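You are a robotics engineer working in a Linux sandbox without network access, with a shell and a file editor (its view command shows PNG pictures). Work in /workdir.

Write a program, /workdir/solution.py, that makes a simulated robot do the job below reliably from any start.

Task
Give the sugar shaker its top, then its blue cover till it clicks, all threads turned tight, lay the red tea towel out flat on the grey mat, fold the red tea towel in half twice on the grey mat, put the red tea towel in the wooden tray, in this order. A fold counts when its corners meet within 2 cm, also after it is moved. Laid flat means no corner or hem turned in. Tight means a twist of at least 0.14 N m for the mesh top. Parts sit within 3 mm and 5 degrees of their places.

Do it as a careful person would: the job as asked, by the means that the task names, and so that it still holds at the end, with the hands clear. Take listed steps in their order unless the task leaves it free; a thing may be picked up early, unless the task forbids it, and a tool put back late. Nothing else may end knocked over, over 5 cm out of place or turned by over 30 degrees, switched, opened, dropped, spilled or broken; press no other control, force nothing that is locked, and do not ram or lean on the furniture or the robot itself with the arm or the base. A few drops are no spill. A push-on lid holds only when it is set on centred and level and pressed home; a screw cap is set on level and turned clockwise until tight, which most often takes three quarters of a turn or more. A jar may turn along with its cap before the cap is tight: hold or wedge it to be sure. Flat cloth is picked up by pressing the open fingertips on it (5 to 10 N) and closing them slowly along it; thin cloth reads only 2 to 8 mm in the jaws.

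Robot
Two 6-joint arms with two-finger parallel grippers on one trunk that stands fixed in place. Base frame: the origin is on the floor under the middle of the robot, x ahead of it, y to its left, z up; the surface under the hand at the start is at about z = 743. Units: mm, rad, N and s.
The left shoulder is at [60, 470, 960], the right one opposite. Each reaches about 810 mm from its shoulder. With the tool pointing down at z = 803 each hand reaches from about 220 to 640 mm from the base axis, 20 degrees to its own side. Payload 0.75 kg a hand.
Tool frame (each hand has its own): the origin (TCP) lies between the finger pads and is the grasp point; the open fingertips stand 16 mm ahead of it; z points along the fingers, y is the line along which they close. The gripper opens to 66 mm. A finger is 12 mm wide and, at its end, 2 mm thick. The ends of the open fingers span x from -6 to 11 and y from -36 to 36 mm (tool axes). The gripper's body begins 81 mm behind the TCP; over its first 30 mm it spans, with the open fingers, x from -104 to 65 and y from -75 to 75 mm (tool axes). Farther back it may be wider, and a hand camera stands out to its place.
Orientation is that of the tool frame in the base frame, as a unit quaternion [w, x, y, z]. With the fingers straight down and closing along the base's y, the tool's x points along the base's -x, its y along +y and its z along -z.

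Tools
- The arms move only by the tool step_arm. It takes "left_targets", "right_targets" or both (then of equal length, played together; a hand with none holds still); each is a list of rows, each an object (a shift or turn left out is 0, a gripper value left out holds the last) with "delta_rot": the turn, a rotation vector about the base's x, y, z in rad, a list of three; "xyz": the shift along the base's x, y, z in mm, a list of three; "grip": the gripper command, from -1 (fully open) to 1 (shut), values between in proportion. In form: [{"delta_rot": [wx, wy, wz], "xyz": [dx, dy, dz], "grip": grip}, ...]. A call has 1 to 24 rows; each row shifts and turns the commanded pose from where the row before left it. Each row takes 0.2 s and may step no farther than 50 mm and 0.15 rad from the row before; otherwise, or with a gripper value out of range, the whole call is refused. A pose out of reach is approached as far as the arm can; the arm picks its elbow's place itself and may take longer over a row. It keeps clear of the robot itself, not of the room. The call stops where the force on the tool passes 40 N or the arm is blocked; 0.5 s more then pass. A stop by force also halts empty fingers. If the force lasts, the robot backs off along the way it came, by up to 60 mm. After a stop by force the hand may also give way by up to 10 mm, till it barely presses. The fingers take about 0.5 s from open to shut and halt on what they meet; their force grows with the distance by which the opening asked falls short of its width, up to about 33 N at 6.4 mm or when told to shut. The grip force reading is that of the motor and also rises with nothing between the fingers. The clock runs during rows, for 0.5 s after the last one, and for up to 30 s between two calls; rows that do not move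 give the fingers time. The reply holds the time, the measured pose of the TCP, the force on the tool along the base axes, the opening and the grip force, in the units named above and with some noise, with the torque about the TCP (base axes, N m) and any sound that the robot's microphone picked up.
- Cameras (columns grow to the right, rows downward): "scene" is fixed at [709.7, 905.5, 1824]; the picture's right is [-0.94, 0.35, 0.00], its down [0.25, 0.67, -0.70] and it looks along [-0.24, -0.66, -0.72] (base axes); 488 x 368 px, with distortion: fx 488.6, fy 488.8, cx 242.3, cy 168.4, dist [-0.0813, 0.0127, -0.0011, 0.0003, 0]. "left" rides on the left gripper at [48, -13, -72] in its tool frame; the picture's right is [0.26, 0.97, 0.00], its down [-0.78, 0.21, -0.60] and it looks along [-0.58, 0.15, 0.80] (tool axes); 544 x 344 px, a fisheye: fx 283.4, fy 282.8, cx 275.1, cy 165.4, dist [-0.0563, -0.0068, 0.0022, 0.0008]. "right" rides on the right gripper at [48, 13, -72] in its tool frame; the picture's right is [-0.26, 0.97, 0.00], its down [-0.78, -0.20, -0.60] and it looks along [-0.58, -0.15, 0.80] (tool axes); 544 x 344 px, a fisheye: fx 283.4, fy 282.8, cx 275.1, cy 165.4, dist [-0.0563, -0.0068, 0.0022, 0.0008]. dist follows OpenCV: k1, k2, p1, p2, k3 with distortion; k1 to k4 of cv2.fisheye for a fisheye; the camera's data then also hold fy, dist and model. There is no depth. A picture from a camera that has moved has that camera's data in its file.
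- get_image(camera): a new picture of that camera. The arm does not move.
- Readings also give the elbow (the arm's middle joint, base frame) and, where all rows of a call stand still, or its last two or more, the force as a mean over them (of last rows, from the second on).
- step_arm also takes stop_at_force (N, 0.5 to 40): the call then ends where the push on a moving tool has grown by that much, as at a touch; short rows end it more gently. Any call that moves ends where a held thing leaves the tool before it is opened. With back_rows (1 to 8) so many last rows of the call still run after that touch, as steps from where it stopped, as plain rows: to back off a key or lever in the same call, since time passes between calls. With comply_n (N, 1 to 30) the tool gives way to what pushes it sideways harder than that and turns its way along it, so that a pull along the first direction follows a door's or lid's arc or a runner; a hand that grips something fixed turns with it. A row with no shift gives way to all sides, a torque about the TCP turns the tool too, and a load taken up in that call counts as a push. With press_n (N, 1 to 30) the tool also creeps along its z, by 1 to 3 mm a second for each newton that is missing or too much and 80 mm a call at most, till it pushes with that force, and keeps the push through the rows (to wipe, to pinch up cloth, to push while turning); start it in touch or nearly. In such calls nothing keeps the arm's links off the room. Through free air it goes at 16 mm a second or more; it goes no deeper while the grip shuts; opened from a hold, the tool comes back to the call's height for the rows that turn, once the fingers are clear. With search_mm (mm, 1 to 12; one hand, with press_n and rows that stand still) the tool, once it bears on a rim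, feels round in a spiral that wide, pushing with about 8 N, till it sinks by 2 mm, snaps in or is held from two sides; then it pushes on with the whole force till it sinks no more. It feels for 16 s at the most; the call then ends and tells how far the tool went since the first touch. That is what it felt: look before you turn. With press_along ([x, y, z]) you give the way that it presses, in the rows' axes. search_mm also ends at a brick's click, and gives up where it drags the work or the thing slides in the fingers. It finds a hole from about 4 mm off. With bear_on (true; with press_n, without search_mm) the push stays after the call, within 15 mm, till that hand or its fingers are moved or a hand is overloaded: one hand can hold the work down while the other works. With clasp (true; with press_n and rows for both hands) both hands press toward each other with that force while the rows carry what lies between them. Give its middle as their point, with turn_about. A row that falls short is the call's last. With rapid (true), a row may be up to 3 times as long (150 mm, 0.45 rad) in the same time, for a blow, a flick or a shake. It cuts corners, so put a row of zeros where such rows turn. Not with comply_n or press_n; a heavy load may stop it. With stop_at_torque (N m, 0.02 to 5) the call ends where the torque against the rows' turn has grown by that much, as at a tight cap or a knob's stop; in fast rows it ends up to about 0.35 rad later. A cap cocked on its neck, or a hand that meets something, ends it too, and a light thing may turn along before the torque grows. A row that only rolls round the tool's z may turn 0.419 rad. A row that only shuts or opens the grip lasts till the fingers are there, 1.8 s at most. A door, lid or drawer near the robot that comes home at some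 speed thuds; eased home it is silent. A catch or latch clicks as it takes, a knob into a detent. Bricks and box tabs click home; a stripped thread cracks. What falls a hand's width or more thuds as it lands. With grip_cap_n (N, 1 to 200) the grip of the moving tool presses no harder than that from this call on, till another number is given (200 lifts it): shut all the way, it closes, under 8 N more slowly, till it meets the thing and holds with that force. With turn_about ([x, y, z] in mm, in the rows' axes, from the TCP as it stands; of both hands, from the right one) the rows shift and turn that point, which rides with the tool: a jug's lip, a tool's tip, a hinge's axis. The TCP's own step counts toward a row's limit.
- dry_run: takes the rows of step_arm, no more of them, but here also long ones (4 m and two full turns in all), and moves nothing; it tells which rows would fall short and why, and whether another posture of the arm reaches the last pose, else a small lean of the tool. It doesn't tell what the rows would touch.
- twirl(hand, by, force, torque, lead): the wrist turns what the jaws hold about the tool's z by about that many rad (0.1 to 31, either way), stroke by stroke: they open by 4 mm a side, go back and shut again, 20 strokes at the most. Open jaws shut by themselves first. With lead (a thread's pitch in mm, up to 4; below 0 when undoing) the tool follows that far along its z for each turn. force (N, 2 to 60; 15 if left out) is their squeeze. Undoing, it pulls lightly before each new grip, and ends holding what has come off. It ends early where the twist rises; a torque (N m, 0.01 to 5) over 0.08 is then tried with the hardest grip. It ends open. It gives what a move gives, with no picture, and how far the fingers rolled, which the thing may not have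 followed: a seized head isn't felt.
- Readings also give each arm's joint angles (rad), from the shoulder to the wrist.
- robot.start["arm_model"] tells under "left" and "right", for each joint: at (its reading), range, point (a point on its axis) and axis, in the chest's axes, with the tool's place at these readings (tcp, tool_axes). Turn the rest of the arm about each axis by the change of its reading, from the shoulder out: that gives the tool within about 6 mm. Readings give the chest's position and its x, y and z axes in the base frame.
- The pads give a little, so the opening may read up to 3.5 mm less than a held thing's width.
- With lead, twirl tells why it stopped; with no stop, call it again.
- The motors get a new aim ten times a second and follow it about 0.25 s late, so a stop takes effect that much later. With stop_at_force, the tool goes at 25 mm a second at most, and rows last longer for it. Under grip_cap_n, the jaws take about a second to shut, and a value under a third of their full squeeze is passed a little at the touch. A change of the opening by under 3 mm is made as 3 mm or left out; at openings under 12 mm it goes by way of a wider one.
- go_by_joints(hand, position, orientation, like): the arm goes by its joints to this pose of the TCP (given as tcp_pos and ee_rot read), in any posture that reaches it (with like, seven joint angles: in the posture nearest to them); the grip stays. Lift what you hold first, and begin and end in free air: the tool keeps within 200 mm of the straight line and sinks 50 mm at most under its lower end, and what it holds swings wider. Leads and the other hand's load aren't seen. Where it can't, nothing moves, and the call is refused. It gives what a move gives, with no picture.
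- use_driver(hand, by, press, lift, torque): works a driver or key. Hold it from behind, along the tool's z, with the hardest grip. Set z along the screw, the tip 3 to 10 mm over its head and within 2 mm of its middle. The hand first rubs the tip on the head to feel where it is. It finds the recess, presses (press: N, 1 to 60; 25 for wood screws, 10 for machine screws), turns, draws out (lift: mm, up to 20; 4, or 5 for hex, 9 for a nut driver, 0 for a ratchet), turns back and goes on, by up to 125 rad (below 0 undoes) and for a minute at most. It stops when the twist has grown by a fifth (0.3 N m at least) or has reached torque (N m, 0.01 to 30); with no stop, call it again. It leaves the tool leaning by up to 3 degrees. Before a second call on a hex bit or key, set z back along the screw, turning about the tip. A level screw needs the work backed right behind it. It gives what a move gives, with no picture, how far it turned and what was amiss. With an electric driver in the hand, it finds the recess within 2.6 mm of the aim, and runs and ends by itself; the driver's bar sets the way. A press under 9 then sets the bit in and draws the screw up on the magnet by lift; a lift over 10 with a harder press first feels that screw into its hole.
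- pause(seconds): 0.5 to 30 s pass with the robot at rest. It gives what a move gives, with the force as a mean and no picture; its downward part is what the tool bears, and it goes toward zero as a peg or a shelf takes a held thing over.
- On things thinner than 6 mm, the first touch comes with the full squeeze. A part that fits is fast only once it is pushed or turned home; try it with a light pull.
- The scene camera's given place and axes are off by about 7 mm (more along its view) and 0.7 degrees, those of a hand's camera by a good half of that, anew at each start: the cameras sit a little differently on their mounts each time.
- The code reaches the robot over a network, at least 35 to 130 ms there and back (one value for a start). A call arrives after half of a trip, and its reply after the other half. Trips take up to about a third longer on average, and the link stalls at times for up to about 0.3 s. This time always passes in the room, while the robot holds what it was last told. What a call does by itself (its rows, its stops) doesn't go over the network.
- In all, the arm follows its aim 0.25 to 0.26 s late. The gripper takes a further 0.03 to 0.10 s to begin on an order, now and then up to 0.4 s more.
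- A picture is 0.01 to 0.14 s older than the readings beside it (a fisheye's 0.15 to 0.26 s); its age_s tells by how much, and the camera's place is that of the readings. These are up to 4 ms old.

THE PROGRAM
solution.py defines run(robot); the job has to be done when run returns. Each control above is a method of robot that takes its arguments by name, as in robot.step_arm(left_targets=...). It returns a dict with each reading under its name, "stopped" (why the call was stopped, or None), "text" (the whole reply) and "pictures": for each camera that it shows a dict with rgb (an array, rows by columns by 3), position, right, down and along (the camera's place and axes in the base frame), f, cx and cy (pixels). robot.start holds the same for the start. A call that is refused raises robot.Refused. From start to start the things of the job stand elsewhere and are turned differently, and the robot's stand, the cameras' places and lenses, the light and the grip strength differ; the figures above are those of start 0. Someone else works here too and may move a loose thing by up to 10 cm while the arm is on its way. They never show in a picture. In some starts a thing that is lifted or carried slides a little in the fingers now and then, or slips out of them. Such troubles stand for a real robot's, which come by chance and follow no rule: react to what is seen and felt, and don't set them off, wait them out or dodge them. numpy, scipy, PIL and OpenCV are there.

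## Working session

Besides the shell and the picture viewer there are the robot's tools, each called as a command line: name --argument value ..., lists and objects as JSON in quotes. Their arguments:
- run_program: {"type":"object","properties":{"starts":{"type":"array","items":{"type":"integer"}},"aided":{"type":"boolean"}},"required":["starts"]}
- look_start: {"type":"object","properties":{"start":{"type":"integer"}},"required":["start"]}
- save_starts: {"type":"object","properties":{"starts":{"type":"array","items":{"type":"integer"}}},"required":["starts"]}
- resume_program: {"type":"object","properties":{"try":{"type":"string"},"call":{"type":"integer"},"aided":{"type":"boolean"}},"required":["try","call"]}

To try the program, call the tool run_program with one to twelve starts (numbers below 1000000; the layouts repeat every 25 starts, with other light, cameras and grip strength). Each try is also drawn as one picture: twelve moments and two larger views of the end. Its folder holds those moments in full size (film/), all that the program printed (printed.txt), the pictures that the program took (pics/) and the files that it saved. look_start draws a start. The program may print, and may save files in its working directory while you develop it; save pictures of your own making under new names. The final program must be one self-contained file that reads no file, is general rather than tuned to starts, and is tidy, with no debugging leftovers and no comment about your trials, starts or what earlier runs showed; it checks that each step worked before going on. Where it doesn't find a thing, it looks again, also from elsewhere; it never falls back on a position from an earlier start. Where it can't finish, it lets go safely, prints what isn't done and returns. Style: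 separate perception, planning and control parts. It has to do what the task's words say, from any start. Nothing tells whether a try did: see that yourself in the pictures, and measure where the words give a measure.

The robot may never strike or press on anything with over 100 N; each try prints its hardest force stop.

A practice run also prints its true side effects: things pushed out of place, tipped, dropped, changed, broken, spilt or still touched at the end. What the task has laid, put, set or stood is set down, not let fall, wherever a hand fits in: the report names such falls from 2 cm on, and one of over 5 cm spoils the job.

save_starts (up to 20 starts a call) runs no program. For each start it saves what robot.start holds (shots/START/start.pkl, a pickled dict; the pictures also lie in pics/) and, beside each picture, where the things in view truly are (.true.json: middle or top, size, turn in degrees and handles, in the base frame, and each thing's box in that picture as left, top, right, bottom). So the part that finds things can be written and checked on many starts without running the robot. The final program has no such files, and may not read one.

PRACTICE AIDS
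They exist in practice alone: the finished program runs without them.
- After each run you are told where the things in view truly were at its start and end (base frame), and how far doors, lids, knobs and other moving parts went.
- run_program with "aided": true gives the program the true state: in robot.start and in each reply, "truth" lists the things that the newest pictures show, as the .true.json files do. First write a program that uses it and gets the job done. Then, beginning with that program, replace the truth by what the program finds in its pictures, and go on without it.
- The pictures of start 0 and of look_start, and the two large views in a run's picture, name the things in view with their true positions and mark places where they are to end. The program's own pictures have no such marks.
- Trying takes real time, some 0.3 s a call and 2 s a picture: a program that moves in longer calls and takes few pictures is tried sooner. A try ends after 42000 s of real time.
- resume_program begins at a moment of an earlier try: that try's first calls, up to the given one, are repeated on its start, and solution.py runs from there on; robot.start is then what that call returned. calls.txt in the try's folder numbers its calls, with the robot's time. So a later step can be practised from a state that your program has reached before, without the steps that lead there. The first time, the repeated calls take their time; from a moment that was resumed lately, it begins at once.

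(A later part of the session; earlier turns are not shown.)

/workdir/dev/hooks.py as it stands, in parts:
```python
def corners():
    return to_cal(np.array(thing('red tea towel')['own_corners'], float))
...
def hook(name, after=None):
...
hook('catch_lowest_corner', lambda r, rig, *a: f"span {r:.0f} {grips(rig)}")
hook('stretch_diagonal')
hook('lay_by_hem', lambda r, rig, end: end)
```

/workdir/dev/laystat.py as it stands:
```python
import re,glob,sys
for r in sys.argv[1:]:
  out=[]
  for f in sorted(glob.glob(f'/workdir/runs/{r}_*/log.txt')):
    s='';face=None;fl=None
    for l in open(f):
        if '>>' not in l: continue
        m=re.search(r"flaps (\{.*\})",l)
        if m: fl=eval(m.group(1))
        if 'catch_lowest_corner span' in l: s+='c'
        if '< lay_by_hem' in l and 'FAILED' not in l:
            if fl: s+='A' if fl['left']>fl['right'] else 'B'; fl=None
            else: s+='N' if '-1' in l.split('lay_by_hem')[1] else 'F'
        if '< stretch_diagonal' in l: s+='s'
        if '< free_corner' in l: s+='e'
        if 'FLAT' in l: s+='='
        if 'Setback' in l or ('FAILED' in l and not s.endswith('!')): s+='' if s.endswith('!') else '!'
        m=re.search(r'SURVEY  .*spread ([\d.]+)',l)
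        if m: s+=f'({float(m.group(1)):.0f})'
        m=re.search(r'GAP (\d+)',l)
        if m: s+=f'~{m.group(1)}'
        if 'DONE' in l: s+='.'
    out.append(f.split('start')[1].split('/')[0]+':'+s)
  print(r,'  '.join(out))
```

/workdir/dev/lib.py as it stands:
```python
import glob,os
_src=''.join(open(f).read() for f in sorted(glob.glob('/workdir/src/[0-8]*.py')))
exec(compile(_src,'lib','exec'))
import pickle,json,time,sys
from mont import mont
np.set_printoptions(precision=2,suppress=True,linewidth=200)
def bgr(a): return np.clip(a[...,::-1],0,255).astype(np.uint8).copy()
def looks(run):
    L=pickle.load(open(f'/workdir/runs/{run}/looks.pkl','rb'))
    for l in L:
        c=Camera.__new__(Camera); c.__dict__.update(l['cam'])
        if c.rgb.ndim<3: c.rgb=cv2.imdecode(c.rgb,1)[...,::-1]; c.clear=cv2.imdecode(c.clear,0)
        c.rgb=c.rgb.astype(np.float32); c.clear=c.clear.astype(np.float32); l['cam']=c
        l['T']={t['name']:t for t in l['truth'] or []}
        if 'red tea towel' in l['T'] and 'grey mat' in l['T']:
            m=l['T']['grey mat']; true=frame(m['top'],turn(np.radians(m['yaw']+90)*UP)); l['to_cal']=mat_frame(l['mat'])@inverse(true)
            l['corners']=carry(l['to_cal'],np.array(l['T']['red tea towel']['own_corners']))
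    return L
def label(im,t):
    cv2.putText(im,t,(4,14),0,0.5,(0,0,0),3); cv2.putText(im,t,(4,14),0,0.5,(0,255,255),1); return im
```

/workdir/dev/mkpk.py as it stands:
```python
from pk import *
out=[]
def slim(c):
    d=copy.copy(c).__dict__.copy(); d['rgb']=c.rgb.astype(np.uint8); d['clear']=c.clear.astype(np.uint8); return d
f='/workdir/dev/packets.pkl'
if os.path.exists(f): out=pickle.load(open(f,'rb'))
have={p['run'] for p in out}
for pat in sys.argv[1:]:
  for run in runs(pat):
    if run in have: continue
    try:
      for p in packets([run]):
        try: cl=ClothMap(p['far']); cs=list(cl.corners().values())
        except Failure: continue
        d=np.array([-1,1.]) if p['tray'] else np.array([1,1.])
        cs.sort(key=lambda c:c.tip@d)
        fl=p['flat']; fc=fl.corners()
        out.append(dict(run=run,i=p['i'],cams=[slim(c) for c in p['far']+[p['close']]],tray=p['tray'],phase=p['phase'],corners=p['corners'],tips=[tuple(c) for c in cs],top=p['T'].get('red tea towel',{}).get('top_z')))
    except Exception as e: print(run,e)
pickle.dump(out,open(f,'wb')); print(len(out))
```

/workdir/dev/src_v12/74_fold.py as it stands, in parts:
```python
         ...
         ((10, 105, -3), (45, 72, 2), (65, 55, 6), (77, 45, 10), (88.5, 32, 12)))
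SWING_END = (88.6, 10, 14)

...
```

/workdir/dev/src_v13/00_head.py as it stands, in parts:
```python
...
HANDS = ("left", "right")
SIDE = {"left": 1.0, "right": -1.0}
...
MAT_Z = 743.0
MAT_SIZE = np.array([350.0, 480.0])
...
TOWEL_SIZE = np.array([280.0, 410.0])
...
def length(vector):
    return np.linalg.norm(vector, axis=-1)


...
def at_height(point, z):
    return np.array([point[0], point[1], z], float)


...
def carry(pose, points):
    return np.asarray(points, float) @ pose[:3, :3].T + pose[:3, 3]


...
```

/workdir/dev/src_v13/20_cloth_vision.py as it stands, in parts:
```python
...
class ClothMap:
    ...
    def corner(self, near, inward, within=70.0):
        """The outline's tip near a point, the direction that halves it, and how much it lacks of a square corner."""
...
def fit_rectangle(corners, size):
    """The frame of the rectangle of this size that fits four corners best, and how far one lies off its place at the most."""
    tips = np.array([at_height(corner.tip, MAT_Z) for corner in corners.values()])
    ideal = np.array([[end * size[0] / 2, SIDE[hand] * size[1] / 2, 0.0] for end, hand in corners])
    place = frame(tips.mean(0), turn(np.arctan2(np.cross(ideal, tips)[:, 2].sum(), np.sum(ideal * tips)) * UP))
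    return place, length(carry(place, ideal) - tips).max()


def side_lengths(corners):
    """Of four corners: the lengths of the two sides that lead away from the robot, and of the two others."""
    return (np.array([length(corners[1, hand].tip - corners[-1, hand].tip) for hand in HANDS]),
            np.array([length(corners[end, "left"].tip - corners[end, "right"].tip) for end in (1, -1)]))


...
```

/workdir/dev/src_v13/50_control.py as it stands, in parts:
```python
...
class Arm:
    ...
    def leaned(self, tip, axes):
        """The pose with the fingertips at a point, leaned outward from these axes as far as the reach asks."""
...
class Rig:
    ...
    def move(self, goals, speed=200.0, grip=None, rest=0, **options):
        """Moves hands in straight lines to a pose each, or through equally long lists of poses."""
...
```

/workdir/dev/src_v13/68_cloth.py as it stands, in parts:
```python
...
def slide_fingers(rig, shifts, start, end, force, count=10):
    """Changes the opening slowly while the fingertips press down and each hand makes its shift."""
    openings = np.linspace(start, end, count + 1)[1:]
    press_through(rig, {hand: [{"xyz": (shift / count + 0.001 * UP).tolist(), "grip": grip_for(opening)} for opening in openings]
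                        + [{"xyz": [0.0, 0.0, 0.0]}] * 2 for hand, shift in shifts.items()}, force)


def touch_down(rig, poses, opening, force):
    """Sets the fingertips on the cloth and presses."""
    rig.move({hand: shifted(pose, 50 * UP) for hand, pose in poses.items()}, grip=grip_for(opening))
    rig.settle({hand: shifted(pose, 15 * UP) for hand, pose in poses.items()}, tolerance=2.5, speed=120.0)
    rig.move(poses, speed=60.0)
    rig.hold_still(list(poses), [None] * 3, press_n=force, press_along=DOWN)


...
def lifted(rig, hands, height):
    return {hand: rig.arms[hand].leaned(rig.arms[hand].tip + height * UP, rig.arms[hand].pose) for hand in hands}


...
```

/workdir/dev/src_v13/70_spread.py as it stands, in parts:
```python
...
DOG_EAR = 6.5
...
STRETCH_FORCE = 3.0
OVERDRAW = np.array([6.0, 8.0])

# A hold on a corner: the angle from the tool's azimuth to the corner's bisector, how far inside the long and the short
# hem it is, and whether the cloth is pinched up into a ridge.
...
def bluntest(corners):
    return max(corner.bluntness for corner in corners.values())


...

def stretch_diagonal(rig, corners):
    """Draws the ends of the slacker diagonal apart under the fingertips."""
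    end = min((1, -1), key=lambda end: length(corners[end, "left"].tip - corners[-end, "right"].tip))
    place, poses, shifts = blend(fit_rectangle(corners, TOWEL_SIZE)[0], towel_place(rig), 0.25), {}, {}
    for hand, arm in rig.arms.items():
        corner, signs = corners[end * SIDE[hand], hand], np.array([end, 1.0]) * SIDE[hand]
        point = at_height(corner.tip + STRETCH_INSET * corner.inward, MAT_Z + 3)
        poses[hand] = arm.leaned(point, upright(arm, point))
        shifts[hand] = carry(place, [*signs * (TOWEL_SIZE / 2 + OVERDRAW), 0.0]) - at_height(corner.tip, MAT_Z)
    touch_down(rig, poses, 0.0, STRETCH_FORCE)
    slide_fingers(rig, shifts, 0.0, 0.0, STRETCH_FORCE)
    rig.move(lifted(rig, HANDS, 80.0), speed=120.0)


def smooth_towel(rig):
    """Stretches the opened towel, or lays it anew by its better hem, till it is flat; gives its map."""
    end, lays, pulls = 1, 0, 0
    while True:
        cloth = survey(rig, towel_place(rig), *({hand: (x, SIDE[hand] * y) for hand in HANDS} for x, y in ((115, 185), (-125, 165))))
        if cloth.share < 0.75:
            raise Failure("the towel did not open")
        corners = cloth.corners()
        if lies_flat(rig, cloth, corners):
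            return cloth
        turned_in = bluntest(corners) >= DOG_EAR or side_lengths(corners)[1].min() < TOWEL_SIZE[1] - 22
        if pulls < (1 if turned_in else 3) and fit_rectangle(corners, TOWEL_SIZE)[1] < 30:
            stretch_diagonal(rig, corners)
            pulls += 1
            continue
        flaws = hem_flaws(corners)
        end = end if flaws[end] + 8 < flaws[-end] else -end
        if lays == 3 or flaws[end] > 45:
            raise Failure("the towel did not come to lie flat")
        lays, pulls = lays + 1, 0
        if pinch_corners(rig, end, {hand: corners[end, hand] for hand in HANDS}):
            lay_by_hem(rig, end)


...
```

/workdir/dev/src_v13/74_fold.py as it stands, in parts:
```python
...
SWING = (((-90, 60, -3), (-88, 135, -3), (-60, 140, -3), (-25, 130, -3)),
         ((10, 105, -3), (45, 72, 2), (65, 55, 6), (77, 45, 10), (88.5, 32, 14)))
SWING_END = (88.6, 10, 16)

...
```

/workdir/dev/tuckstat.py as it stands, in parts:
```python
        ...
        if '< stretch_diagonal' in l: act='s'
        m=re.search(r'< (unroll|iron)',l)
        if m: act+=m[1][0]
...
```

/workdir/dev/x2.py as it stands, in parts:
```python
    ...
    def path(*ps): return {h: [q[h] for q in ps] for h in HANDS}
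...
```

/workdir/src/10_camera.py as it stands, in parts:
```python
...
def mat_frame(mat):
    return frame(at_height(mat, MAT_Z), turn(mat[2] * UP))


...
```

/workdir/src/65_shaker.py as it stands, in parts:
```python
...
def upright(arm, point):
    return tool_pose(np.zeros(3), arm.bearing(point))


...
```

```bash
cd /workdir && python3 - <<'EOF'
import sys; sys.path.insert(0,'dev'); from ed import sub
sub('src/70_spread.py','''OVERDRAW = np.array([6.0, 8.0])
''','''OVERDRAW = np.array([6.0, 8.0])
OVERHANG = 42.0
''')
sub('src/70_spread.py','''def stretch_diagonal(rig, corners):
    """Draws the ends of the slacker diagonal apart under the fingertips."""
    end = min((1, -1), key=lambda end: length(corners[end, "left"].tip - corners[-end, "right"].tip))
''','''def slacker_diagonal(corners):
    """The end at which the shorter diagonal has its left corner."""
    return min((1, -1), key=lambda end: length(corners[end, "left"].tip - corners[-end, "right"].tip))


def draw_over_edges(rig, corners):
    """Slides the towel past each edge of the mat and back, so that the edge catches and opens what is tucked under."""
    place, mat = fit_rectangle(corners, TOWEL_SIZE)[0], mat_frame(rig.calibration.mat)
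    inset = 0.28 * TOWEL_SIZE * [slacker_diagonal(corners), 1]
    points = {hand: carry(place, [*SIDE[hand] * inset, 3.0]) for hand in HANDS}
    tips, trips = np.array([at_height(corner.tip, MAT_Z) for corner in corners.values()]), []
    for axis, sign in itertools.product((0, 1), (1, -1)):
        way = sign * mat[:3, axis]
        hindmost = max(np.sort(tips @ way)[2] - OVERHANG, *(point @ way + 8 for point in points.values()))
        trips.append(max(mat[:3, 3] @ way + MAT_SIZE[axis] / 2 - hindmost, 0.0) * way)
    poses = {hand: upright(arm, points[hand]) for hand, arm in rig.arms.items()}
    for trip in trips + [np.zeros(3)]:
        poses = {hand: arm.leaned(points[hand] + trip, poses[hand]) for hand, arm in rig.arms.items()}
    touch_down(rig, poses, 0.0, STRETCH_FORCE)
    for trip, sign in itertools.product(trips, (1, -1)):
        slide_fingers(rig, dict.fromkeys(HANDS, sign * trip), 0.0, 0.0, STRETCH_FORCE, 12)
    rig.move(lifted(rig, HANDS, 80.0), speed=120.0)


def stretch_diagonal(rig, corners):
    """Draws the ends of the slacker diagonal apart under the fingertips."""
    end = slacker_diagonal(corners)
''')
sub('src/70_spread.py','''    """Stretches the opened towel, or lays it anew by its better hem, till it is flat; gives its map."""
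    end, lays, pulls = 1, 0, 0
''','''    """Opens and stretches the towel, or lays it anew by its better hem, till it is flat; gives its map."""
    end, lays, remedies = 1, 0, []
''')
sub('src/70_spread.py','''        turned_in = bluntest(corners) >= DOG_EAR or side_lengths(corners)[1].min() < TOWEL_SIZE[1] - 22
        if pulls < (1 if turned_in else 3) and fit_rectangle(corners, TOWEL_SIZE)[1] < 30:
            stretch_diagonal(rig, corners)
            pulls += 1
            continue
''','''        shortfall = np.max(TOWEL_SIZE - np.min(side_lengths(corners), axis=1))
        turned_in = bluntest(corners) >= DOG_EAR or shortfall > (11 if remedies else 22)
        if len(remedies) < 5 and fit_rectangle(corners, TOWEL_SIZE)[1] < 52:
            remedies.append(draw_over_edges if turned_in and draw_over_edges not in remedies[-1:] else stretch_diagonal)
            remedies[-1](rig, corners)
            continue
''')
sub('src/70_spread.py','lays, pulls = lays + 1, 0','lays, remedies = lays + 1, []')
sub('src/74_fold.py','(77, 45, 10), (88.5, 32, 14)))','(77, 45, 9), (88.5, 32, 12)))')
sub('src/74_fold.py','(88.6, 10, 16)','(88.6, 10, 14)')
sub('dev/hooks.py',"hook('stretch_diagonal')","hook('stretch_diagonal'); hook('draw_over_edges')")
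sub('dev/laystat.py',"'< free_corner'","'< draw_over_edges'")
sub('dev/tuckstat.py',"        m=re.search(r'< (unroll|iron)',l)","        if '< draw_over_edges' in l: act='e'\n        m=re.search(r'< (unroll|iron)',l)")
sub('dev/x9.py','440','600')
EOF
dev/build.sh hooks hooks2 x9; cd dev; (python3 mkpk.py 076 > /tmp/mkpk.out 2>&1; python3 v52.py 0 060 > /tmp/v52.out 2>&1) &
```

```text
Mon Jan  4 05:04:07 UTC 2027
```

run_program --starts '[214,215,216,217,218,219,220,221,222,223,224,238]' --aided true

```text
start 214: the program ran to its end; ended at 419 s after 263 calls; force stops 0; side effects: none; picture: runs/084_start214/film.png
truly, at the start (base frame, mm): shaker can middle [638.0, -397.0, 781.0], turned -61.0 degrees; mesh top middle [623.0, -489.0, 750.0], turned -87.0 degrees; blue cover middle [679.0, 137.0, 746.0], turned -98.0 degrees; red tea towel middle [428.0, 341.0, 762.0], its own corners [[390.0, 315.0, 742.0], [424.0, 227.0, 741.0], [496.0, 242.0, 770.0], [512.0, 443.0, 741.0]], 26% lying open; grey mat top [443.0, -60.0, 743.0], turned -90.0 degrees; linen tray top [405.0, -459.0, 745.0], turned -96.0 degrees; wooden tray middle [405.0, -459.0, 752.0], turned -96.0 degrees
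truly, at the end (base frame, mm): shaker can middle [638.0, -397.0, 781.0], turned -61.0 degrees; mesh top middle [623.0, -489.0, 750.0], turned -87.0 degrees; blue cover middle [679.0, 137.0, 746.0], turned -98.0 degrees; red tea towel middle [444.0, -43.0, 748.0], its own corners [[275.0, -217.0, 744.0], [561.0, -248.0, 745.0], [585.0, 137.0, 759.0], [363.0, 62.0, 746.0]], 75% lying open; grey mat top [443.0, -60.0, 743.0], turned -90.0 degrees; linen tray top [405.0, -459.0, 745.0], turned -96.0 degrees; wooden tray middle [405.0, -459.0, 752.0], turned -96.0 degrees
EXC TypeError("'NoneType' object is not subscriptable")

start 215: the program ran to its end; ended at 601 s after 368 calls; force stops 0; side effects: none; picture: runs/084_start215/film.png
truly, at the start (base frame, mm): shaker can middle [699.0, -345.0, 781.0], turned -62.0 degrees; mesh top middle [674.0, -456.0, 750.0], turned -102.0 degrees; blue cover middle [594.0, 268.0, 746.0], turned -63.0 degrees; red tea towel middle [428.0, 341.0, 762.0], its own corners [[390.0, 315.0, 742.0], [424.0, 227.0, 741.0], [496.0, 242.0, 770.0], [512.0, 443.0, 741.0]], 26% lying open; grey mat top [443.0, -60.0, 743.0], turned -90.0 degrees; linen tray top [419.0, -444.0, 745.0], turned -93.0 degrees; tea towel middle [68.0, 948.0, 913.0], its own corners [[-46.0, 781.0, 911.0], [-41.0, 783.0, 913.0], [-42.0, 790.0, 914.0], [-42.0, 794.0, 916.0]], 26% lying open; wooden tray middle [419.0, -444.0, 752.0], turned -93.0 degrees
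truly, at the end (base frame, mm): shaker can middle [699.0, -345.0, 781.0], turned -62.0 degrees; mesh top middle [674.0, -456.0, 750.0], turned -102.0 degrees; blue cover middle [594.0, 268.0, 746.0], turned -63.0 degrees; red tea towel middle [379.0, 5.0, 746.0], its own corners [[446.0, 100.0, 744.0], [448.0, 102.0, 746.0], [446.0, 104.0, 748.0], [451.0, 96.0, 750.0]], 27% lying open; grey mat top [443.0, -60.0, 743.0], turned -90.0 degrees; linen tray top [419.0, -444.0, 745.0], turned -93.0 degrees; wooden tray middle [419.0, -444.0, 752.0], turned -93.0 degrees
EXC KeyboardInterrupt('time')

start 216: the program ran to its end; ended at 601 s after 365 calls; force stops 1, the hardest at 54 N; side effects: red towel is still touched; picture: runs/084_start216/film.png
truly, at the start (base frame, mm): shaker can middle [717.0, -352.0, 781.0], turned -85.0 degrees; mesh top middle [639.0, -351.0, 750.0], turned -95.0 degrees; blue cover middle [575.0, 277.0, 746.0], turned -89.0 degrees; red tea towel middle [428.0, 341.0, 762.0], its own corners [[390.0, 315.0, 742.0], [424.0, 227.0, 741.0], [496.0, 242.0, 770.0], [512.0, 443.0, 741.0]], 26% lying open; grey mat top [443.0, -60.0, 743.0], turned -90.0 degrees; linen tray top [414.0, -444.0, 745.0], turned -85.0 degrees; wooden tray middle [414.0, -444.0, 752.0], turned -85.0 degrees
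truly, at the end (base frame, mm): shaker can middle [717.0, -352.0, 781.0], turned -85.0 degrees; mesh top middle [639.0, -351.0, 750.0], turned -95.0 degrees; blue cover middle [575.0, 277.0, 746.0], turned -89.0 degrees; red tea towel middle [331.0, 1.0, 750.0], its own corners [[478.0, 91.0, 744.0], [236.0, 227.0, 753.0], [481.0, -77.0, 744.0], [283.0, -245.0, 774.0]], 58% lying open; grey mat top [443.0, -60.0, 743.0], turned -90.0 degrees; linen tray top [414.0, -444.0, 745.0], turned -85.0 degrees; wooden tray middle [414.0, -444.0, 752.0], turned -85.0 degrees
EXC KeyboardInterrupt('time')

start 217: the program ran to its end; ended at 318 s after 203 calls; force stops 0; side effects: none; picture: runs/084_start217/film.png
truly, at the start (base frame, mm): shaker can middle [686.0, -259.0, 781.0], turned -70.0 degrees; mesh top middle [601.0, -469.0, 750.0], turned -103.0 degrees; blue cover middle [678.0, 161.0, 746.0], turned -104.0 degrees; red tea towel middle [428.0, 341.0, 762.0], its own corners [[390.0, 315.0, 742.0], [424.0, 227.0, 741.0], [496.0, 242.0, 770.0], [512.0, 443.0, 741.0]], 26% lying open; grey mat top [443.0, -60.0, 743.0], turned -90.0 degrees; linen tray top [408.0, -430.0, 745.0], turned -90.0 degrees; tea towel middle [68.0, 948.0, 913.0], its own corners [[-46.0, 781.0, 911.0], [-41.0, 783.0, 913.0], [-42.0, 790.0, 914.0], [-42.0, 794.0, 916.0]], 26% lying open
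truly, at the end (base frame, mm): shaker can middle [686.0, -259.0, 781.0], turned -70.0 degrees; mesh top middle [601.0, -469.0, 750.0], turned -103.0 degrees; blue cover middle [678.0, 161.0, 746.0], turned -104.0 degrees; red tea towel middle [425.0, -436.0, 752.0], its own corners [[363.0, -337.0, 752.0], [361.0, -336.0, 750.0], [368.0, -338.0, 748.0], [368.0, -338.0, 746.0]], 24% lying open; grey mat top [443.0, -60.0, 743.0], turned -90.0 degrees; linen tray top [408.0, -430.0, 745.0], turned -90.0 degrees; wooden tray middle [408.0, -430.0, 752.0], turned -90.0 degrees

start 218: the program ran to its end; ended at 601 s after 375 calls; force stops 0; side effects: red towel is still touched; picture: runs/084_start218/film.png
truly, at the start (base frame, mm): shaker can middle [714.0, -275.0, 781.0], turned -123.0 degrees; mesh top middle [622.0, -384.0, 750.0], turned -88.0 degrees; blue cover middle [656.0, 219.0, 746.0], turned -59.0 degrees; red tea towel middle [428.0, 341.0, 762.0], its own corners [[390.0, 316.0, 742.0], [424.0, 228.0, 741.0], [496.0, 242.0, 770.0], [512.0, 443.0, 741.0]], 26% lying open; grey mat top [443.0, -60.0, 743.0], turned -90.0 degrees; linen tray top [409.0, -445.0, 745.0], turned -93.0 degrees; tea towel middle [68.0, 948.0, 913.0], its own corners [[-46.0, 781.0, 911.0], [-41.0, 783.0, 913.0], [-42.0, 790.0, 914.0], [-42.0, 794.0, 916.0]], 26% lying open; wooden tray middle [409.0, -445.0, 752.0], turned -93.0 degrees
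truly, at the end (base frame, mm): shaker can middle [714.0, -275.0, 781.0], turned -123.0 degrees; mesh top middle [622.0, -384.0, 750.0], turned -88.0 degrees; blue cover middle [656.0, 219.0, 746.0], turned -59.0 degrees; red tea towel middle [384.0, 6.0, 747.0], its own corners [[451.0, 99.0, 744.0], [453.0, 94.0, 745.0], [436.0, 116.0, 744.0], [454.0, 106.0, 747.0]], 26% lying open; grey mat top [443.0, -60.0, 743.0], turned -90.0 degrees; linen tray top [409.0, -445.0, 745.0], turned -93.0 degrees; wooden tray middle [409.0, -445.0, 752.0], turned -93.0 degrees
EXC KeyboardInterrupt('time')

start 219: the program ran to its end; ended at 602 s after 357 calls; force stops 0; side effects: red towel is still touched; picture: runs/084_start219/film.png
truly, at the start (base frame, mm): shaker can middle [636.0, -298.0, 781.0], turned -121.0 degrees; mesh top middle [736.0, -350.0, 750.0], turned -62.0 degrees; blue cover middle [707.0, 240.0, 746.0], turned -79.0 degrees; red tea towel middle [428.0, 441.0, 762.0], its own corners [[390.0, 415.0, 742.0], [424.0, 327.0, 741.0], [496.0, 342.0, 770.0], [512.0, 543.0, 741.0]], 26% lying open; grey mat top [443.0, 40.0, 743.0], turned -90.0 degrees; linen tray top [423.0, -376.0, 745.0], turned -89.0 degrees; wooden tray middle [423.0, -376.0, 752.0], turned -89.0 degrees; tea towel middle [68.0, 1048.0, 913.0], its own corners [[-46.0, 881.0, 911.0], [-41.0, 883.0, 913.0], [-42.0, 890.0, 914.0], [-42.0, 894.0, 916.0]], 26% lying open
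truly, at the end (base frame, mm): shaker can middle [636.0, -298.0, 781.0], turned -121.0 degrees; mesh top middle [736.0, -350.0, 750.0], turned -62.0 degrees; blue cover middle [707.0, 240.0, 746.0], turned -79.0 degrees; red tea towel middle [385.0, 88.0, 749.0], its own corners [[453.0, 187.0, 748.0], [451.0, 187.0, 746.0], [457.0, 181.0, 761.0], [453.0, 160.0, 746.0]], 26% lying open; grey mat top [443.0, 40.0, 743.0], turned -90.0 degrees; linen tray top [423.0, -376.0, 745.0], turned -89.0 degrees
EXC KeyboardInterrupt('time')

start 220: the program ran to its end; ended at 524 s after 313 calls; force stops 0; side effects: none; picture: runs/084_start220/film.png
truly, at the start (base frame, mm): shaker can middle [713.0, -286.0, 781.0], turned -63.0 degrees; mesh top middle [676.0, -445.0, 750.0], turned -63.0 degrees; blue cover middle [566.0, 233.0, 746.0], turned -100.0 degrees; red tea towel middle [428.0, 341.0, 762.0], its own corners [[390.0, 315.0, 742.0], [424.0, 227.0, 741.0], [496.0, 242.0, 770.0], [512.0, 443.0, 741.0]], 26% lying open; grey mat top [443.0, -60.0, 743.0], turned -90.0 degrees; linen tray top [418.0, -440.0, 745.0], turned -91.0 degrees; tea towel middle [68.0, 948.0, 913.0], its own corners [[-46.0, 781.0, 911.0], [-41.0, 783.0, 913.0], [-42.0, 790.0, 914.0], [-42.0, 794.0, 916.0]], 26% lying open; wooden tray middle [418.0, -440.0, 752.0], turned -91.0 degrees
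truly, at the end (base frame, mm): shaker can middle [713.0, -286.0, 781.0], turned -63.0 degrees; mesh top middle [676.0, -445.0, 750.0], turned -63.0 degrees; blue cover middle [566.0, 233.0, 746.0], turned -100.0 degrees; red tea towel middle [430.0, -441.0, 749.0], its own corners [[351.0, -360.0, 755.0], [346.0, -360.0, 751.0], [349.0, -356.0, 748.0], [346.0, -355.0, 746.0]], 26% lying open; grey mat top [443.0, -60.0, 743.0], turned -90.0 degrees; linen tray top [420.0, -441.0, 745.0], turned -91.0 degrees; wooden tray middle [420.0, -441.0, 752.0], turned -91.0 degrees

start 221: the program ran to its end; ended at 387 s after 243 calls; force stops 0; side effects: none; picture: runs/084_start221/film.png
truly, at the start (base frame, mm): shaker can middle [643.0, -390.0, 781.0], turned -58.0 degrees; mesh top middle [677.0, -487.0, 750.0], turned -103.0 degrees; blue cover middle [694.0, 235.0, 746.0], turned -61.0 degrees; red tea towel middle [428.0, 341.0, 762.0], its own corners [[390.0, 315.0, 742.0], [424.0, 227.0, 741.0], [496.0, 242.0, 770.0], [512.0, 443.0, 741.0]], 26% lying open; grey mat top [443.0, -60.0, 743.0], turned -90.0 degrees; linen tray top [408.0, -450.0, 745.0], turned -99.0 degrees; tea towel middle [68.0, 948.0, 913.0], its own corners [[-46.0, 781.0, 911.0], [-41.0, 783.0, 913.0], [-42.0, 790.0, 914.0], [-42.0, 794.0, 916.0]], 26% lying open
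truly, at the end (base frame, mm): shaker can middle [643.0, -390.0, 781.0], turned -58.0 degrees; mesh top middle [677.0, -487.0, 750.0], turned -103.0 degrees; blue cover middle [694.0, 235.0, 746.0], turned -61.0 degrees; red tea towel middle [418.0, -455.0, 748.0], its own corners [[341.0, -371.0, 751.0], [334.0, -370.0, 749.0], [336.0, -368.0, 748.0], [336.0, -368.0, 746.0]], 27% lying open; grey mat top [443.0, -60.0, 743.0], turned -90.0 degrees; linen tray top [413.0, -452.0, 745.0], turned -99.0 degrees; wooden tray middle [413.0, -452.0, 752.0], turned -99.0 degrees

start 222: the program ran to its end; ended at 497 s after 298 calls; force stops 0; side effects: none; picture: runs/084_start222/film.png
truly, at the start (base frame, mm): shaker can middle [729.0, -315.0, 781.0], turned -100.0 degrees; mesh top middle [608.0, -394.0, 750.0], turned -77.0 degrees; blue cover middle [681.0, 227.0, 746.0], turned -100.0 degrees; red tea towel middle [428.0, 341.0, 762.0], its own corners [[390.0, 315.0, 742.0], [424.0, 227.0, 741.0], [496.0, 242.0, 770.0], [512.0, 443.0, 741.0]], 26% lying open; grey mat top [443.0, -60.0, 743.0], turned -90.0 degrees; linen tray top [409.0, -454.0, 745.0], turned -86.0 degrees; tea towel middle [68.0, 948.0, 913.0], its own corners [[-46.0, 781.0, 911.0], [-41.0, 783.0, 913.0], [-42.0, 790.0, 914.0], [-42.0, 794.0, 916.0]], 26% lying open; wooden tray middle [409.0, -454.0, 752.0], turned -86.0 degrees
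truly, at the end (base frame, mm): shaker can middle [729.0, -315.0, 781.0], turned -100.0 degrees; mesh top middle [608.0, -394.0, 750.0], turned -77.0 degrees; blue cover middle [681.0, 227.0, 746.0], turned -100.0 degrees; red tea towel middle [425.0, -457.0, 749.0], its own corners [[327.0, -388.0, 748.0], [337.0, -385.0, 751.0], [333.0, -384.0, 746.0], [335.0, -385.0, 748.0]], 26% lying open; grey mat top [443.0, -60.0, 743.0], turned -90.0 degrees; linen tray top [412.0, -455.0, 745.0], turned -86.0 degrees; wooden tray middle [412.0, -455.0, 752.0], turned -86.0 degrees

start 223: the program ran to its end; ended at 419 s after 261 calls; force stops 0; side effects: none; picture: runs/084_start223/film.png
truly, at the start (base frame, mm): shaker can middle [667.0, -305.0, 781.0], turned -79.0 degrees; mesh top middle [660.0, -407.0, 750.0], turned -76.0 degrees; blue cover middle [691.0, 243.0, 746.0], turned -72.0 degrees; red tea towel middle [428.0, 441.0, 762.0], its own corners [[390.0, 416.0, 742.0], [424.0, 328.0, 741.0], [496.0, 342.0, 770.0], [512.0, 543.0, 741.0]], 26% lying open; grey mat top [443.0, 40.0, 743.0], turned -90.0 degrees; linen tray top [419.0, -369.0, 745.0], turned -87.0 degrees; wooden tray middle [419.0, -369.0, 752.0], turned -87.0 degrees
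truly, at the end (base frame, mm): shaker can middle [667.0, -305.0, 781.0], turned -79.0 degrees; mesh top middle [660.0, -407.0, 750.0], turned -76.0 degrees; blue cover middle [691.0, 243.0, 746.0], turned -72.0 degrees; red tea towel middle [438.0, -365.0, 750.0], its own corners [[361.0, -276.0, 751.0], [359.0, -275.0, 749.0], [358.0, -279.0, 748.0], [359.0, -279.0, 746.0]], 25% lying open; grey mat top [443.0, 40.0, 743.0], turned -90.0 degrees; linen tray top [423.0, -370.0, 745.0], turned -87.0 degrees; wooden tray middle [423.0, -370.0, 752.0], turned -87.0 degrees

start 224: the program ran to its end; ended at 602 s after 372 calls; force stops 0; side effects: red towel is still touched; picture: runs/084_start224/film.png
truly, at the start (base frame, mm): shaker can middle [735.0, -231.0, 781.0], turned -65.0 degrees; mesh top middle [631.0, -424.0, 750.0], turned -67.0 degrees; blue cover middle [731.0, 278.0, 746.0], turned -120.0 degrees; red tea towel middle [428.0, 441.0, 762.0], its own corners [[390.0, 416.0, 742.0], [424.0, 328.0, 741.0], [496.0, 342.0, 770.0], [512.0, 543.0, 741.0]], 26% lying open; grey mat top [443.0, 40.0, 743.0], turned -90.0 degrees; linen tray top [415.0, -365.0, 745.0], turned -85.0 degrees; tea towel middle [68.0, 1048.0, 913.0], its own corners [[-46.0, 881.0, 911.0], [-41.0, 883.0, 913.0], [-43.0, 890.0, 914.0], [-42.0, 894.0, 916.0]], 26% lying open; wooden tray middle [415.0, -365.0, 752.0], turned -85.0 degrees
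truly, at the end (base frame, mm): shaker can middle [735.0, -231.0, 781.0], turned -65.0 degrees; mesh top middle [631.0, -424.0, 750.0], turned -67.0 degrees; blue cover middle [731.0, 278.0, 746.0], turned -120.0 degrees; red tea towel middle [431.0, -20.0, 747.0], its own corners [[565.0, -233.0, 741.0], [298.0, -154.0, 755.0], [273.0, 147.0, 744.0], [553.0, 182.0, 744.0]], 85% lying open; grey mat top [443.0, 40.0, 743.0], turned -90.0 degrees; linen tray top [415.0, -365.0, 745.0], turned -85.0 degrees; wooden tray middle [415.0, -365.0, 752.0], turned -85.0 degrees
EXC KeyboardInterrupt('time')

start 238: the program ran to its end; ended at 601 s after 369 calls; force stops 0; side effects: red towel is still touched; picture: runs/084_start238/film.png
truly, at the start (base frame, mm): shaker can middle [654.0, -432.0, 781.0], turned -89.0 degrees; mesh top middle [772.0, -417.0, 750.0], turned -102.0 degrees; blue cover middle [660.0, 257.0, 746.0], turned -61.0 degrees; red tea towel middle [478.0, 291.0, 762.0], its own corners [[440.0, 265.0, 742.0], [474.0, 177.0, 741.0], [546.0, 192.0, 770.0], [562.0, 393.0, 741.0]], 26% lying open; grey mat top [493.0, -110.0, 743.0], turned -90.0 degrees; linen tray top [463.0, -532.0, 745.0], turned -91.0 degrees; wooden tray middle [463.0, -532.0, 752.0], turned -91.0 degrees
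truly, at the end (base frame, mm): shaker can middle [654.0, -432.0, 781.0], turned -89.0 degrees; mesh top middle [772.0, -417.0, 750.0], turned -102.0 degrees; blue cover middle [660.0, 257.0, 746.0], turned -61.0 degrees; red tea towel middle [363.0, -2.0, 1065.0], its own corners [[400.0, 0.0, 1315.0], [410.0, -20.0, 1068.0], [302.0, -12.0, 839.0], [374.0, -68.0, 936.0]], 9% lying open; grey mat top [493.0, -110.0, 743.0], turned -90.0 degrees; linen tray top [463.0, -532.0, 745.0], turned -91.0 degrees
EXC KeyboardInterrupt('time')
```

```bash
cd /workdir/dev && python3 laystat.py 084; python3 foldstat.py 084; timeout 500 python3 tuckstat.py 084 2>&1 | cut -c1-700; grep -A25 Traceback ../runs/084_start214/log.txt | tail -22; grep -h "STOP" ../runs/084_start216/log.txt | cut -c1-400; grep -h PRINT ../runs/084*/log.txt | sed 's/.*PRINT//' | sort | uniq -c
```

```text
084 214:ccA=(16)~20!ccA  215:cccB=(16)~15!(18)ccAs=(10)~10  216:ccA=(11)~4!(9)ccB!cc  217:ccAs=(6)~6(8)~4.  218:ccBs=(13)~17!(17)ccA=(28)~23!  219:ccAes=(17)~14!(15)ccAes=  220:ccA!ccBs=(8)~6(11)~6.  221:ccAss=(9)~5(8)~8.  222:cc!ccBes=(13)~15(11)~9.  223:cccAss=(12)~3(6)~2.  224:ccAes=(14)~8(12)~4!ccBes  238:ccBe!ccA!ccBe!c
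0123 084_214 R[-7,-2] L[-2,-2] | [8,-6] [10,-9] [0,3] s15.7 g20 X rs do not meet
0123 084_216 R[-8,-5] L[-1,-6] | [4,9] [5,5] [1,6] s10.6 g4 X t is turned in
0123 084_217 R[-3,1] L[-2,0] | [3,3] [1,4] [3,0] s6.2 g6 | [-5,1] [-7,2] [0,0] s8.3 g4 DONE
0123 084_219 R[-4,1] L[-4,1] | [3,-3] [4,-16] [3,-1] s16.6 g14 X t is turned in
0123 084_220 R[-3,4] L[-2,4] | [2,-2] [-1,-2] [1,-3] s7.5 g6 | [5,-5] [0,-5] [3,-1] s11.4 g6 DONE
0123 084_221 R[-3,-2] L[-2,0] | [7,1] [3,2] [2,0] s8.7 g5 | [5,-3] [-2,-2] [0,0] s7.7 g8 DONE
0123 084_223 R[-3,-1] L[-4,-2] | [10,4] [8,3] [4,1] s11.9 g3 | [2,3] [0,4] [-1,0] s6.2 g2 DONE
0123 084_224 R[-3,-3] L[-1,3] | [5,0] [2,-2] [1,-3] s13.9 g8 | [0,-1] [1,-2] [1,-2] s12.0 g4 X ithin the tray
1032 084_215 R[-1,2] L[-3,1] | [5,-13] [-1,1] [3,-2] s15.5 g15 X t is turned in
1032 084_218 R[-2,-1] L[-1,-1] | [5,-1] [-3,8] [2,2] s13.0 g17 X rs do not meet
1032 084_222 R[-2,-3] L[4,15] | [3,-6] [-1,6] [0,-2] s12.8 g15 | [4,-1] [-6,-4] [2,-1] s10.9 g9 DONE
2301 084_219 R[-4,-1] L[-1,1]
3210 084_215 R[-6,0] L[-3,-1] | [5,-4] [0,4] [2,2] s9.6 g10
3210 084_218 R[-2,2] L[-1,4] | [3,7] [-15,17] [2,-5] s27.8 g23 X rs do not meet
084 214 A3 = ! A[Nl3o54 b3]88 
084 215 B4 = ! A9 s3 = 
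084 216 A5 = ! ! 
084 217 A9 s5 = 
084 218 B9 s4 = ! A7 = ! 
084 219 A19 e15 s4 = ! A13 e24 s5 = 
084 220 A80 B9 s6 = 
084 221 A12 s10 s3 = 
084 222 B[Fl3u11 b13][Fr0? z13 b13]32 e22 s3 = 
084 223 A10 s9 s4 = 
084 224 A[Fr1u10 b14]23 e18 s4 = ! B[Fl3u13 b13][Nr1? z13 b10]20 e[Nr1? z13 b12]24 s[Nr1? z12 b10]7 
084 238 B[Fl3u14 b12]9 ! ! B[Fl3u19 b14]28 ! 
  File "solution.py", line 2459, in experiment
    persist(rig, lambda count: fold_and_store(rig), 12, put_towel_down)
    ~~~~~~~^^^^^^^^^^^^^^^^^^^^^^^^^^^^^^^^^^^^^^^^^^^^^^^^^^^^^^^^^^^^
  File "solution.py", line 1382, in persist
    return step(count)
  File "solution.py", line 2459, in <lambda>
    persist(rig, lambda count: fold_and_store(rig), 12, put_towel_down)
                               ~~~~~~~~~~~~~~^^^^^
  File "solution.py", line 2290, in fold_and_store
    cloth = spread_towel(rig)
  File "solution.py", line 2073, in spread_towel
    return smooth_towel(rig)
  File "solution.py", line 2393, in g
    r = f(*a, **k)
  File "solution.py", line 2065, in smooth_towel
    if pinch_corners(rig, end, {hand: corners[end, hand] for hand in HANDS}):
       ~~~~~~~~~~~~~^^^^^^^^^^^^^^^^^^^^^^^^^^^^^^^^^^^^^^^^^^^^^^^^^^^^^^^^
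  File "solution.py", line 1821, in pinch_corners
    if not pinch(rig, poses, CORNER_OPENING, shifts=shifts):
           ~~~~~^^^^^^^^^^^^^^^^^^^^^^^^^^^^^^^^^^^^^^^^^^^
  File "solution.py", line 2396, in g
    note('>> <', name, after(r, *a) if after else '')
[126 201s]    . step_arm {'press_n': 7.0, 'press_along': [0.0, 0.0, -1.0]} [12, 12] 13.4s l p[435.1, 140.2, 759.6] F[3.5, -4.0, 5.2] M[0.19, 0.07, 0.0] w4.0 g0.1 r p[428.4, -227.7, 762.8] F[-3.0, -0.3, 5.7] M[0.18, -0.11, 0.08] w4.2 g2.9 stopped in row 9 (right hand): the held thing left the tool; the commanded pose is now the measured one STOP:stopped in row 9 (right hand): the held thing left th
[282 461s]    . step_arm  [1, 1] 4.3s l p[550.4, 142.6, 759.1] F[6.3, -4.2, 4.7] M[0.06, 0.15, -0.01] w11.8 g0.1 r p[552.3, -192.3, 759.2] F[-1.6, -0.5, 4.6] M[0.14, -0.09, 0.01] w12.2 g0.1 stops so far: 1, the hardest at 54 N stopped in row 1 (left hand): the force on the tool passed its limit at 54 N (the readings are from after the stop); the commanded pose is now the measured one STOP:stopped 
      2  Setback: a place is out of the left arm's reach
      3  Setback: the folded towel bulges as over a corner that is turned in
      1  Setback: the folded towel does not lie within the tray
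      3  Setback: the folded towel's corners do not meet
      3  Setback: the towel did not open
      1  Setback: the towel slipped out of the fingers
```

```bash
cat /tmp/mkpk.out; cat /tmp/v52.out | tail -45
```

```text
88
t188 true 16 g19 base 7.5 near 0.6 hem 1.2 all 2.0 mean 0.3 thru 0.6 len [136. 208.]
t181 true 8 g10 base 7.0 near 1.6 hem 1.6 all 2.1 mean 0.7 thru 0.7 len [146. 207.]
1009 true 0 g8 base 7.2 near 1.6 hem 1.6 all 2.2 mean 0.5 thru 0.3 len [139. 202.]
1009 true 0 g12 base 6.7 near 1.4 hem 2.2 all 2.2 mean 0.8 thru 0.9 len [141. 207.]
t179 true 13 g12 base 6.6 near 0.1 hem 1.7 all 2.3 mean 0.2 thru 0.2 len [139. 209.]
t191 true 13 g13 base 7.6 near 0.7 hem 1.4 all 2.3 mean 0.4 thru 0.3 len [140. 206.]
t185 true 8 g10 base 5.3 near 0.7 hem 1.3 all 2.5 mean 0.6 thru 0.8 len [141. 204.]
t177 true 11 g11 base 4.8 near 1.9 hem 2.7 all 2.7 mean 0.8 thru 1.2 len [143. 204.]
t201 true 18 g11 base 7.0 near 1.4 hem 2.0 all 2.7 mean 0.7 thru 0.9 len [141. 205.]
1000 true 0 g28 base 7.1 near 1.8 hem 2.8 all 2.8 mean 0.7 thru 0.6 len [141. 204.]
1009 true 0 g20 base 6.9 near 1.5 hem 2.8 all 2.8 mean 1.0 thru 1.2 len [143. 207.]
t178 true 16 g11 base 6.6 near 2.3 hem 3.2 all 3.2 mean 0.9 thru 0.3 len [139. 208.]
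t194 true 8 g9 base 7.2 near 0.6 hem 3.4 all 3.4 mean 0.7 thru 0.9 len [140. 212.]
t166 true 14 g18 base 7.4 near 2.5 hem 3.1 all 3.4 mean 0.8 thru 0.5 len [140. 201.]
t165 true 11 g14 base 6.8 near 3.8 hem 3.8 all 3.8 mean 1.0 thru 0.9 len [144. 208.]
t198 true 16 g22 base 6.4 near 3.1 hem 3.8 all 3.8 mean 1.2 thru 2.3 len [142. 208.]
t169 true 12 g4 base 6.4 near 1.8 hem 2.3 all 3.9 mean 1.5 thru 1.2 len [145. 205.]
1007 true 0 g7 base 5.5 near 4.0 hem 4.0 all 4.0 mean 1.4 thru 1.6 len [145. 213.]
t103 true 34 g5 base 5.6 near 0.3 hem 4.2 all 4.2 mean 1.7 thru 1.6 len [143. 200.]
1000 true 0 g12 base 7.4 near 4.3 hem 4.3 all 4.3 mean 1.5 thru 0.3 len [144. 205.]
1005 true 0 g17 base 4.7 near 2.1 hem 4.3 all 4.3 mean 1.0 thru 1.7 len [140. 206.]
t168 true 10 g2 base 5.2 near 3.1 hem 4.4 all 4.4 mean 2.0 thru 1.0 len [147. 212.]
t174 true 27 g5 base 4.6 near 4.7 hem 4.7 all 4.7 mean 1.9 thru 2.0 len [144. 211.]
t183 true 13 g13 base 4.6 near 4.8 hem 4.8 all 4.8 mean 2.3 thru 2.2 len [146. 208.]
t187 true 13 g3 base 3.3 near 4.1 hem 4.1 all 4.9 mean 2.2 thru 2.4 len [145. 210.]
1005 true 0 g10 base 4.9 near 0.9 hem 2.2 all 4.9 mean 0.4 thru 1.6 len [139. 200.]
1001 true 0 g12 base 7.5 near 1.0 hem 2.0 all 5.3 mean 0.6 thru 0.7 len [140. 211.]
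t176 true 23 g5 base 6.6 near 2.3 hem 2.3 all 5.9 mean 1.3 thru 1.0 len [139. 207.]
t186 true 7 g5 base 6.1 near 1.7 hem 3.4 all 6.4 mean 2.7 thru 1.0 len [145. 209.]
t171 true 18 g18 base 7.0 near 1.1 hem 1.9 all 6.9 mean 1.6 thru 1.3 len [139. 206.]
t173 true 11 g10 base 6.8 near 0.7 hem 0.9 all 7.0 mean 1.7 thru 1.7 len [144. 208.]
t163 true 32 g22 base 8.2 near -0.7 hem 6.3 all 7.6 mean 3.5 thru 1.1 len [143. 205.]
t183 true 24 g16 base 6.0 near 0.3 hem 1.3 all 10.2 mean 1.3 thru 0.4 len [136. 213.]
t175 true 7 g6 base 7.0 near 1.6 hem 2.6 all 10.4 mean 3.2 thru 1.9 len [145. 201.]
1004 true 0 g4 base 6.7 near 0.9 hem 1.7 all 10.7 mean 3.5 thru 3.1 len [145. 202.]
t192 true 9 g4 base 5.4 near 2.5 hem 3.3 all 12.3 mean 3.8 thru 1.7 len [143. 203.]
1012 true 0 g6 base 5.6 near -0.1 hem 13.9 all 13.9 mean 7.3 thru 9.5 len [141. 192.]
t167 true 25 g17 base 7.5 near -0.3 hem 3.8 all 13.9 mean 5.0 thru 7.7 len [142. 203.]
t189 true 11 g15 base 5.7 near 2.7 hem 9.8 all 15.2 mean 5.9 thru 4.6 len [143. 199.]
1003 true 0 g8 base 6.8 near 0.9 hem 1.8 all 15.3 mean 4.6 thru 5.7 len [144. 200.]
t172 true 18 g21 base 6.5 near 2.3 hem 3.5 all 15.5 mean 4.9 thru 4.0 len [144. 200.]
t180 true 12 g12 base 6.2 near 1.9 hem 12.8 all 16.8 mean 5.4 thru 7.2 len [136. 193.]
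1008 true 0 g33 base 8.9 near 6.2 hem 14.1 all 17.0 mean 7.7 thru -1.9 len [126. 193.]
1006 true 0 g9 base 6.7 near 5.7 hem 16.5 all 19.3 mean 6.1 thru 4.3 len [142. 207.]
1009 true 0 g33 base 6.9 near 0.8 hem 6.2 all 23.6 mean 5.4 thru 2.6 len [140. 206.]
```

```bash
cd /workdir/dev && python3 mkpk.py 084 && python3 v52.py 0 076; grep '>>' ../runs/084_start224/log.txt | cut -c1-260 | sed -n 10,32p
```

```text
88
[137 214s] >> SURVEY miss 18 dent 12 [5, 5, 3, 2] [[278.0, 281.0], [380.0, 413.0]] TRUE [[286, -192, 744], [565, -182, 744], [586, 200, 745], [306, 222, 749]] [280, 384, 281, 416] top 760.0 open 0.98 spread 494.7
[144 226s] >> < stretch_diagonal 
[151 232s] >> SURVEY miss 5 dent 2 [6, 4, 2, 2] [[277.0, 280.0], [407.0, 411.0]] TRUE [[285, -186, 744], [567, -198, 743], [578, 210, 744], [297, 225, 749]] [281, 409, 282, 412] top 751.0 open 1.0 spread 502.8
[151 232s] >> < smooth_towel FLAT
[151 232s] >> SURVEY miss 5 dent 2 [6, 4, 2, 2] [[277.0, 280.0], [407.0, 411.0]] TRUE [[285, -186, 744], [567, -198, 743], [578, 210, 744], [297, 225, 749]] [281, 409, 282, 412] top 751.0 open 1.0 spread 502.8
[163 257s] >> < pinch True aim [array([437, 203, 745]), array([ 426, -179,  745])] lean [0.0, 0.5] l:w2.6 tip[438 200 745] c3@122 r:w2.5 tip[ 430 -177  748] c1@121
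[167 266s] >> < fold_lengthwise STRIP TRUE [[448, -225, 741], [451, -222, 741], [447, 187, 745], [446, 190, 744]] [4, 410, 3, 416] top 765.0 open 0.5 spread 416.0
[178 279s] >> < pin_end [421. 172. 750.]TRUE [[448, -225, 741], [450, -222, 741], [449, 185, 745], [448, 188, 744]] [4, 408, 3, 414] top 764.0 open 0.5 spread 414.0
[194 306s] >> SURVEY  [-1, 4, 2, 1] [[147.0, 160.0], [208.0, 209.0]] TRUE [[451, 191, 757], [448, 189, 754], [447, 188, 745], [446, 191, 744]] [5, 9, 3, 14] top 764.0 open 0.26 spread 13.9
[196 310s] >> < stacked_tips GAP 8 true 13.9
[208 326s] >> < find_tray [ 418. -360.] 6 true [ 418.1 -359.8] 5
[217 341s] >> < shovel_corner w3.8 TRUE [[451, 193, 757], [448, 191, 754], [447, 190, 745], [446, 192, 744]] [5, 9, 2, 14] top 763.0 open 0.25 spread 14.0
[228 361s] >> < find_tray [ 418. -360.] 6 true [ 418.1 -359.8] 5
[232 365s] >> SURVEY  [1, -1, 0, 0] [[201.0, 239.0], [97.0, 145.0]] TRUE [[365, -299, 758], [366, -300, 756], [366, -300, 748], [365, -298, 746]] [2, 8, 3, 12] top 781.0 open 0.23 spread 12.0
[234 367s] >> < stacked_tips GAP 4 true 12.0
[234 367s] >> < check_tray FAILED the folded towel does not lie within the tray
[234 367s] >> PRINT Setback: the folded towel does not lie within the tray
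[238 372s] >> < put_towel_down 
[252 394s] >> < pinch True aim [array([ 449, -377,  745])] lean [0.0] r:w2.3 tip[ 449 -375  749] c0@78
[271 425s] >> < catch_lowest_corner span 321 l:w2.0 tip[404 -28 906] c2@18 r:w2.0 tip[ 389    0 1207] c0@96
[292 459s] >> < catch_lowest_corner span 486 l:w2.0 tip[ 389    0 1309] c2@17 r:w1.7 tip[384  20 842] c0@23
[296 471s] >> < flaps {'left': 0.01, 'right': 0.39}
[300 476s] >> < flaps {'left': 0.03, 'right': 0.42}Traceback (most recent call last):
  File "/workdir/dev/v52.py", line 18, in <module>
    mont(ims,'/workdir/view/a.png',7,1.0)
    ~~~~^^^^^^^^^^^^^^^^^^^^^^^^^^^^^^^^^
  File "/workdir/dev/mont.py", line 5, in mont
    H=max(i.shape[0] for i in ims);W=max(i.shape[1] for i in ims)
ValueError: max() iterable argument is empty
```

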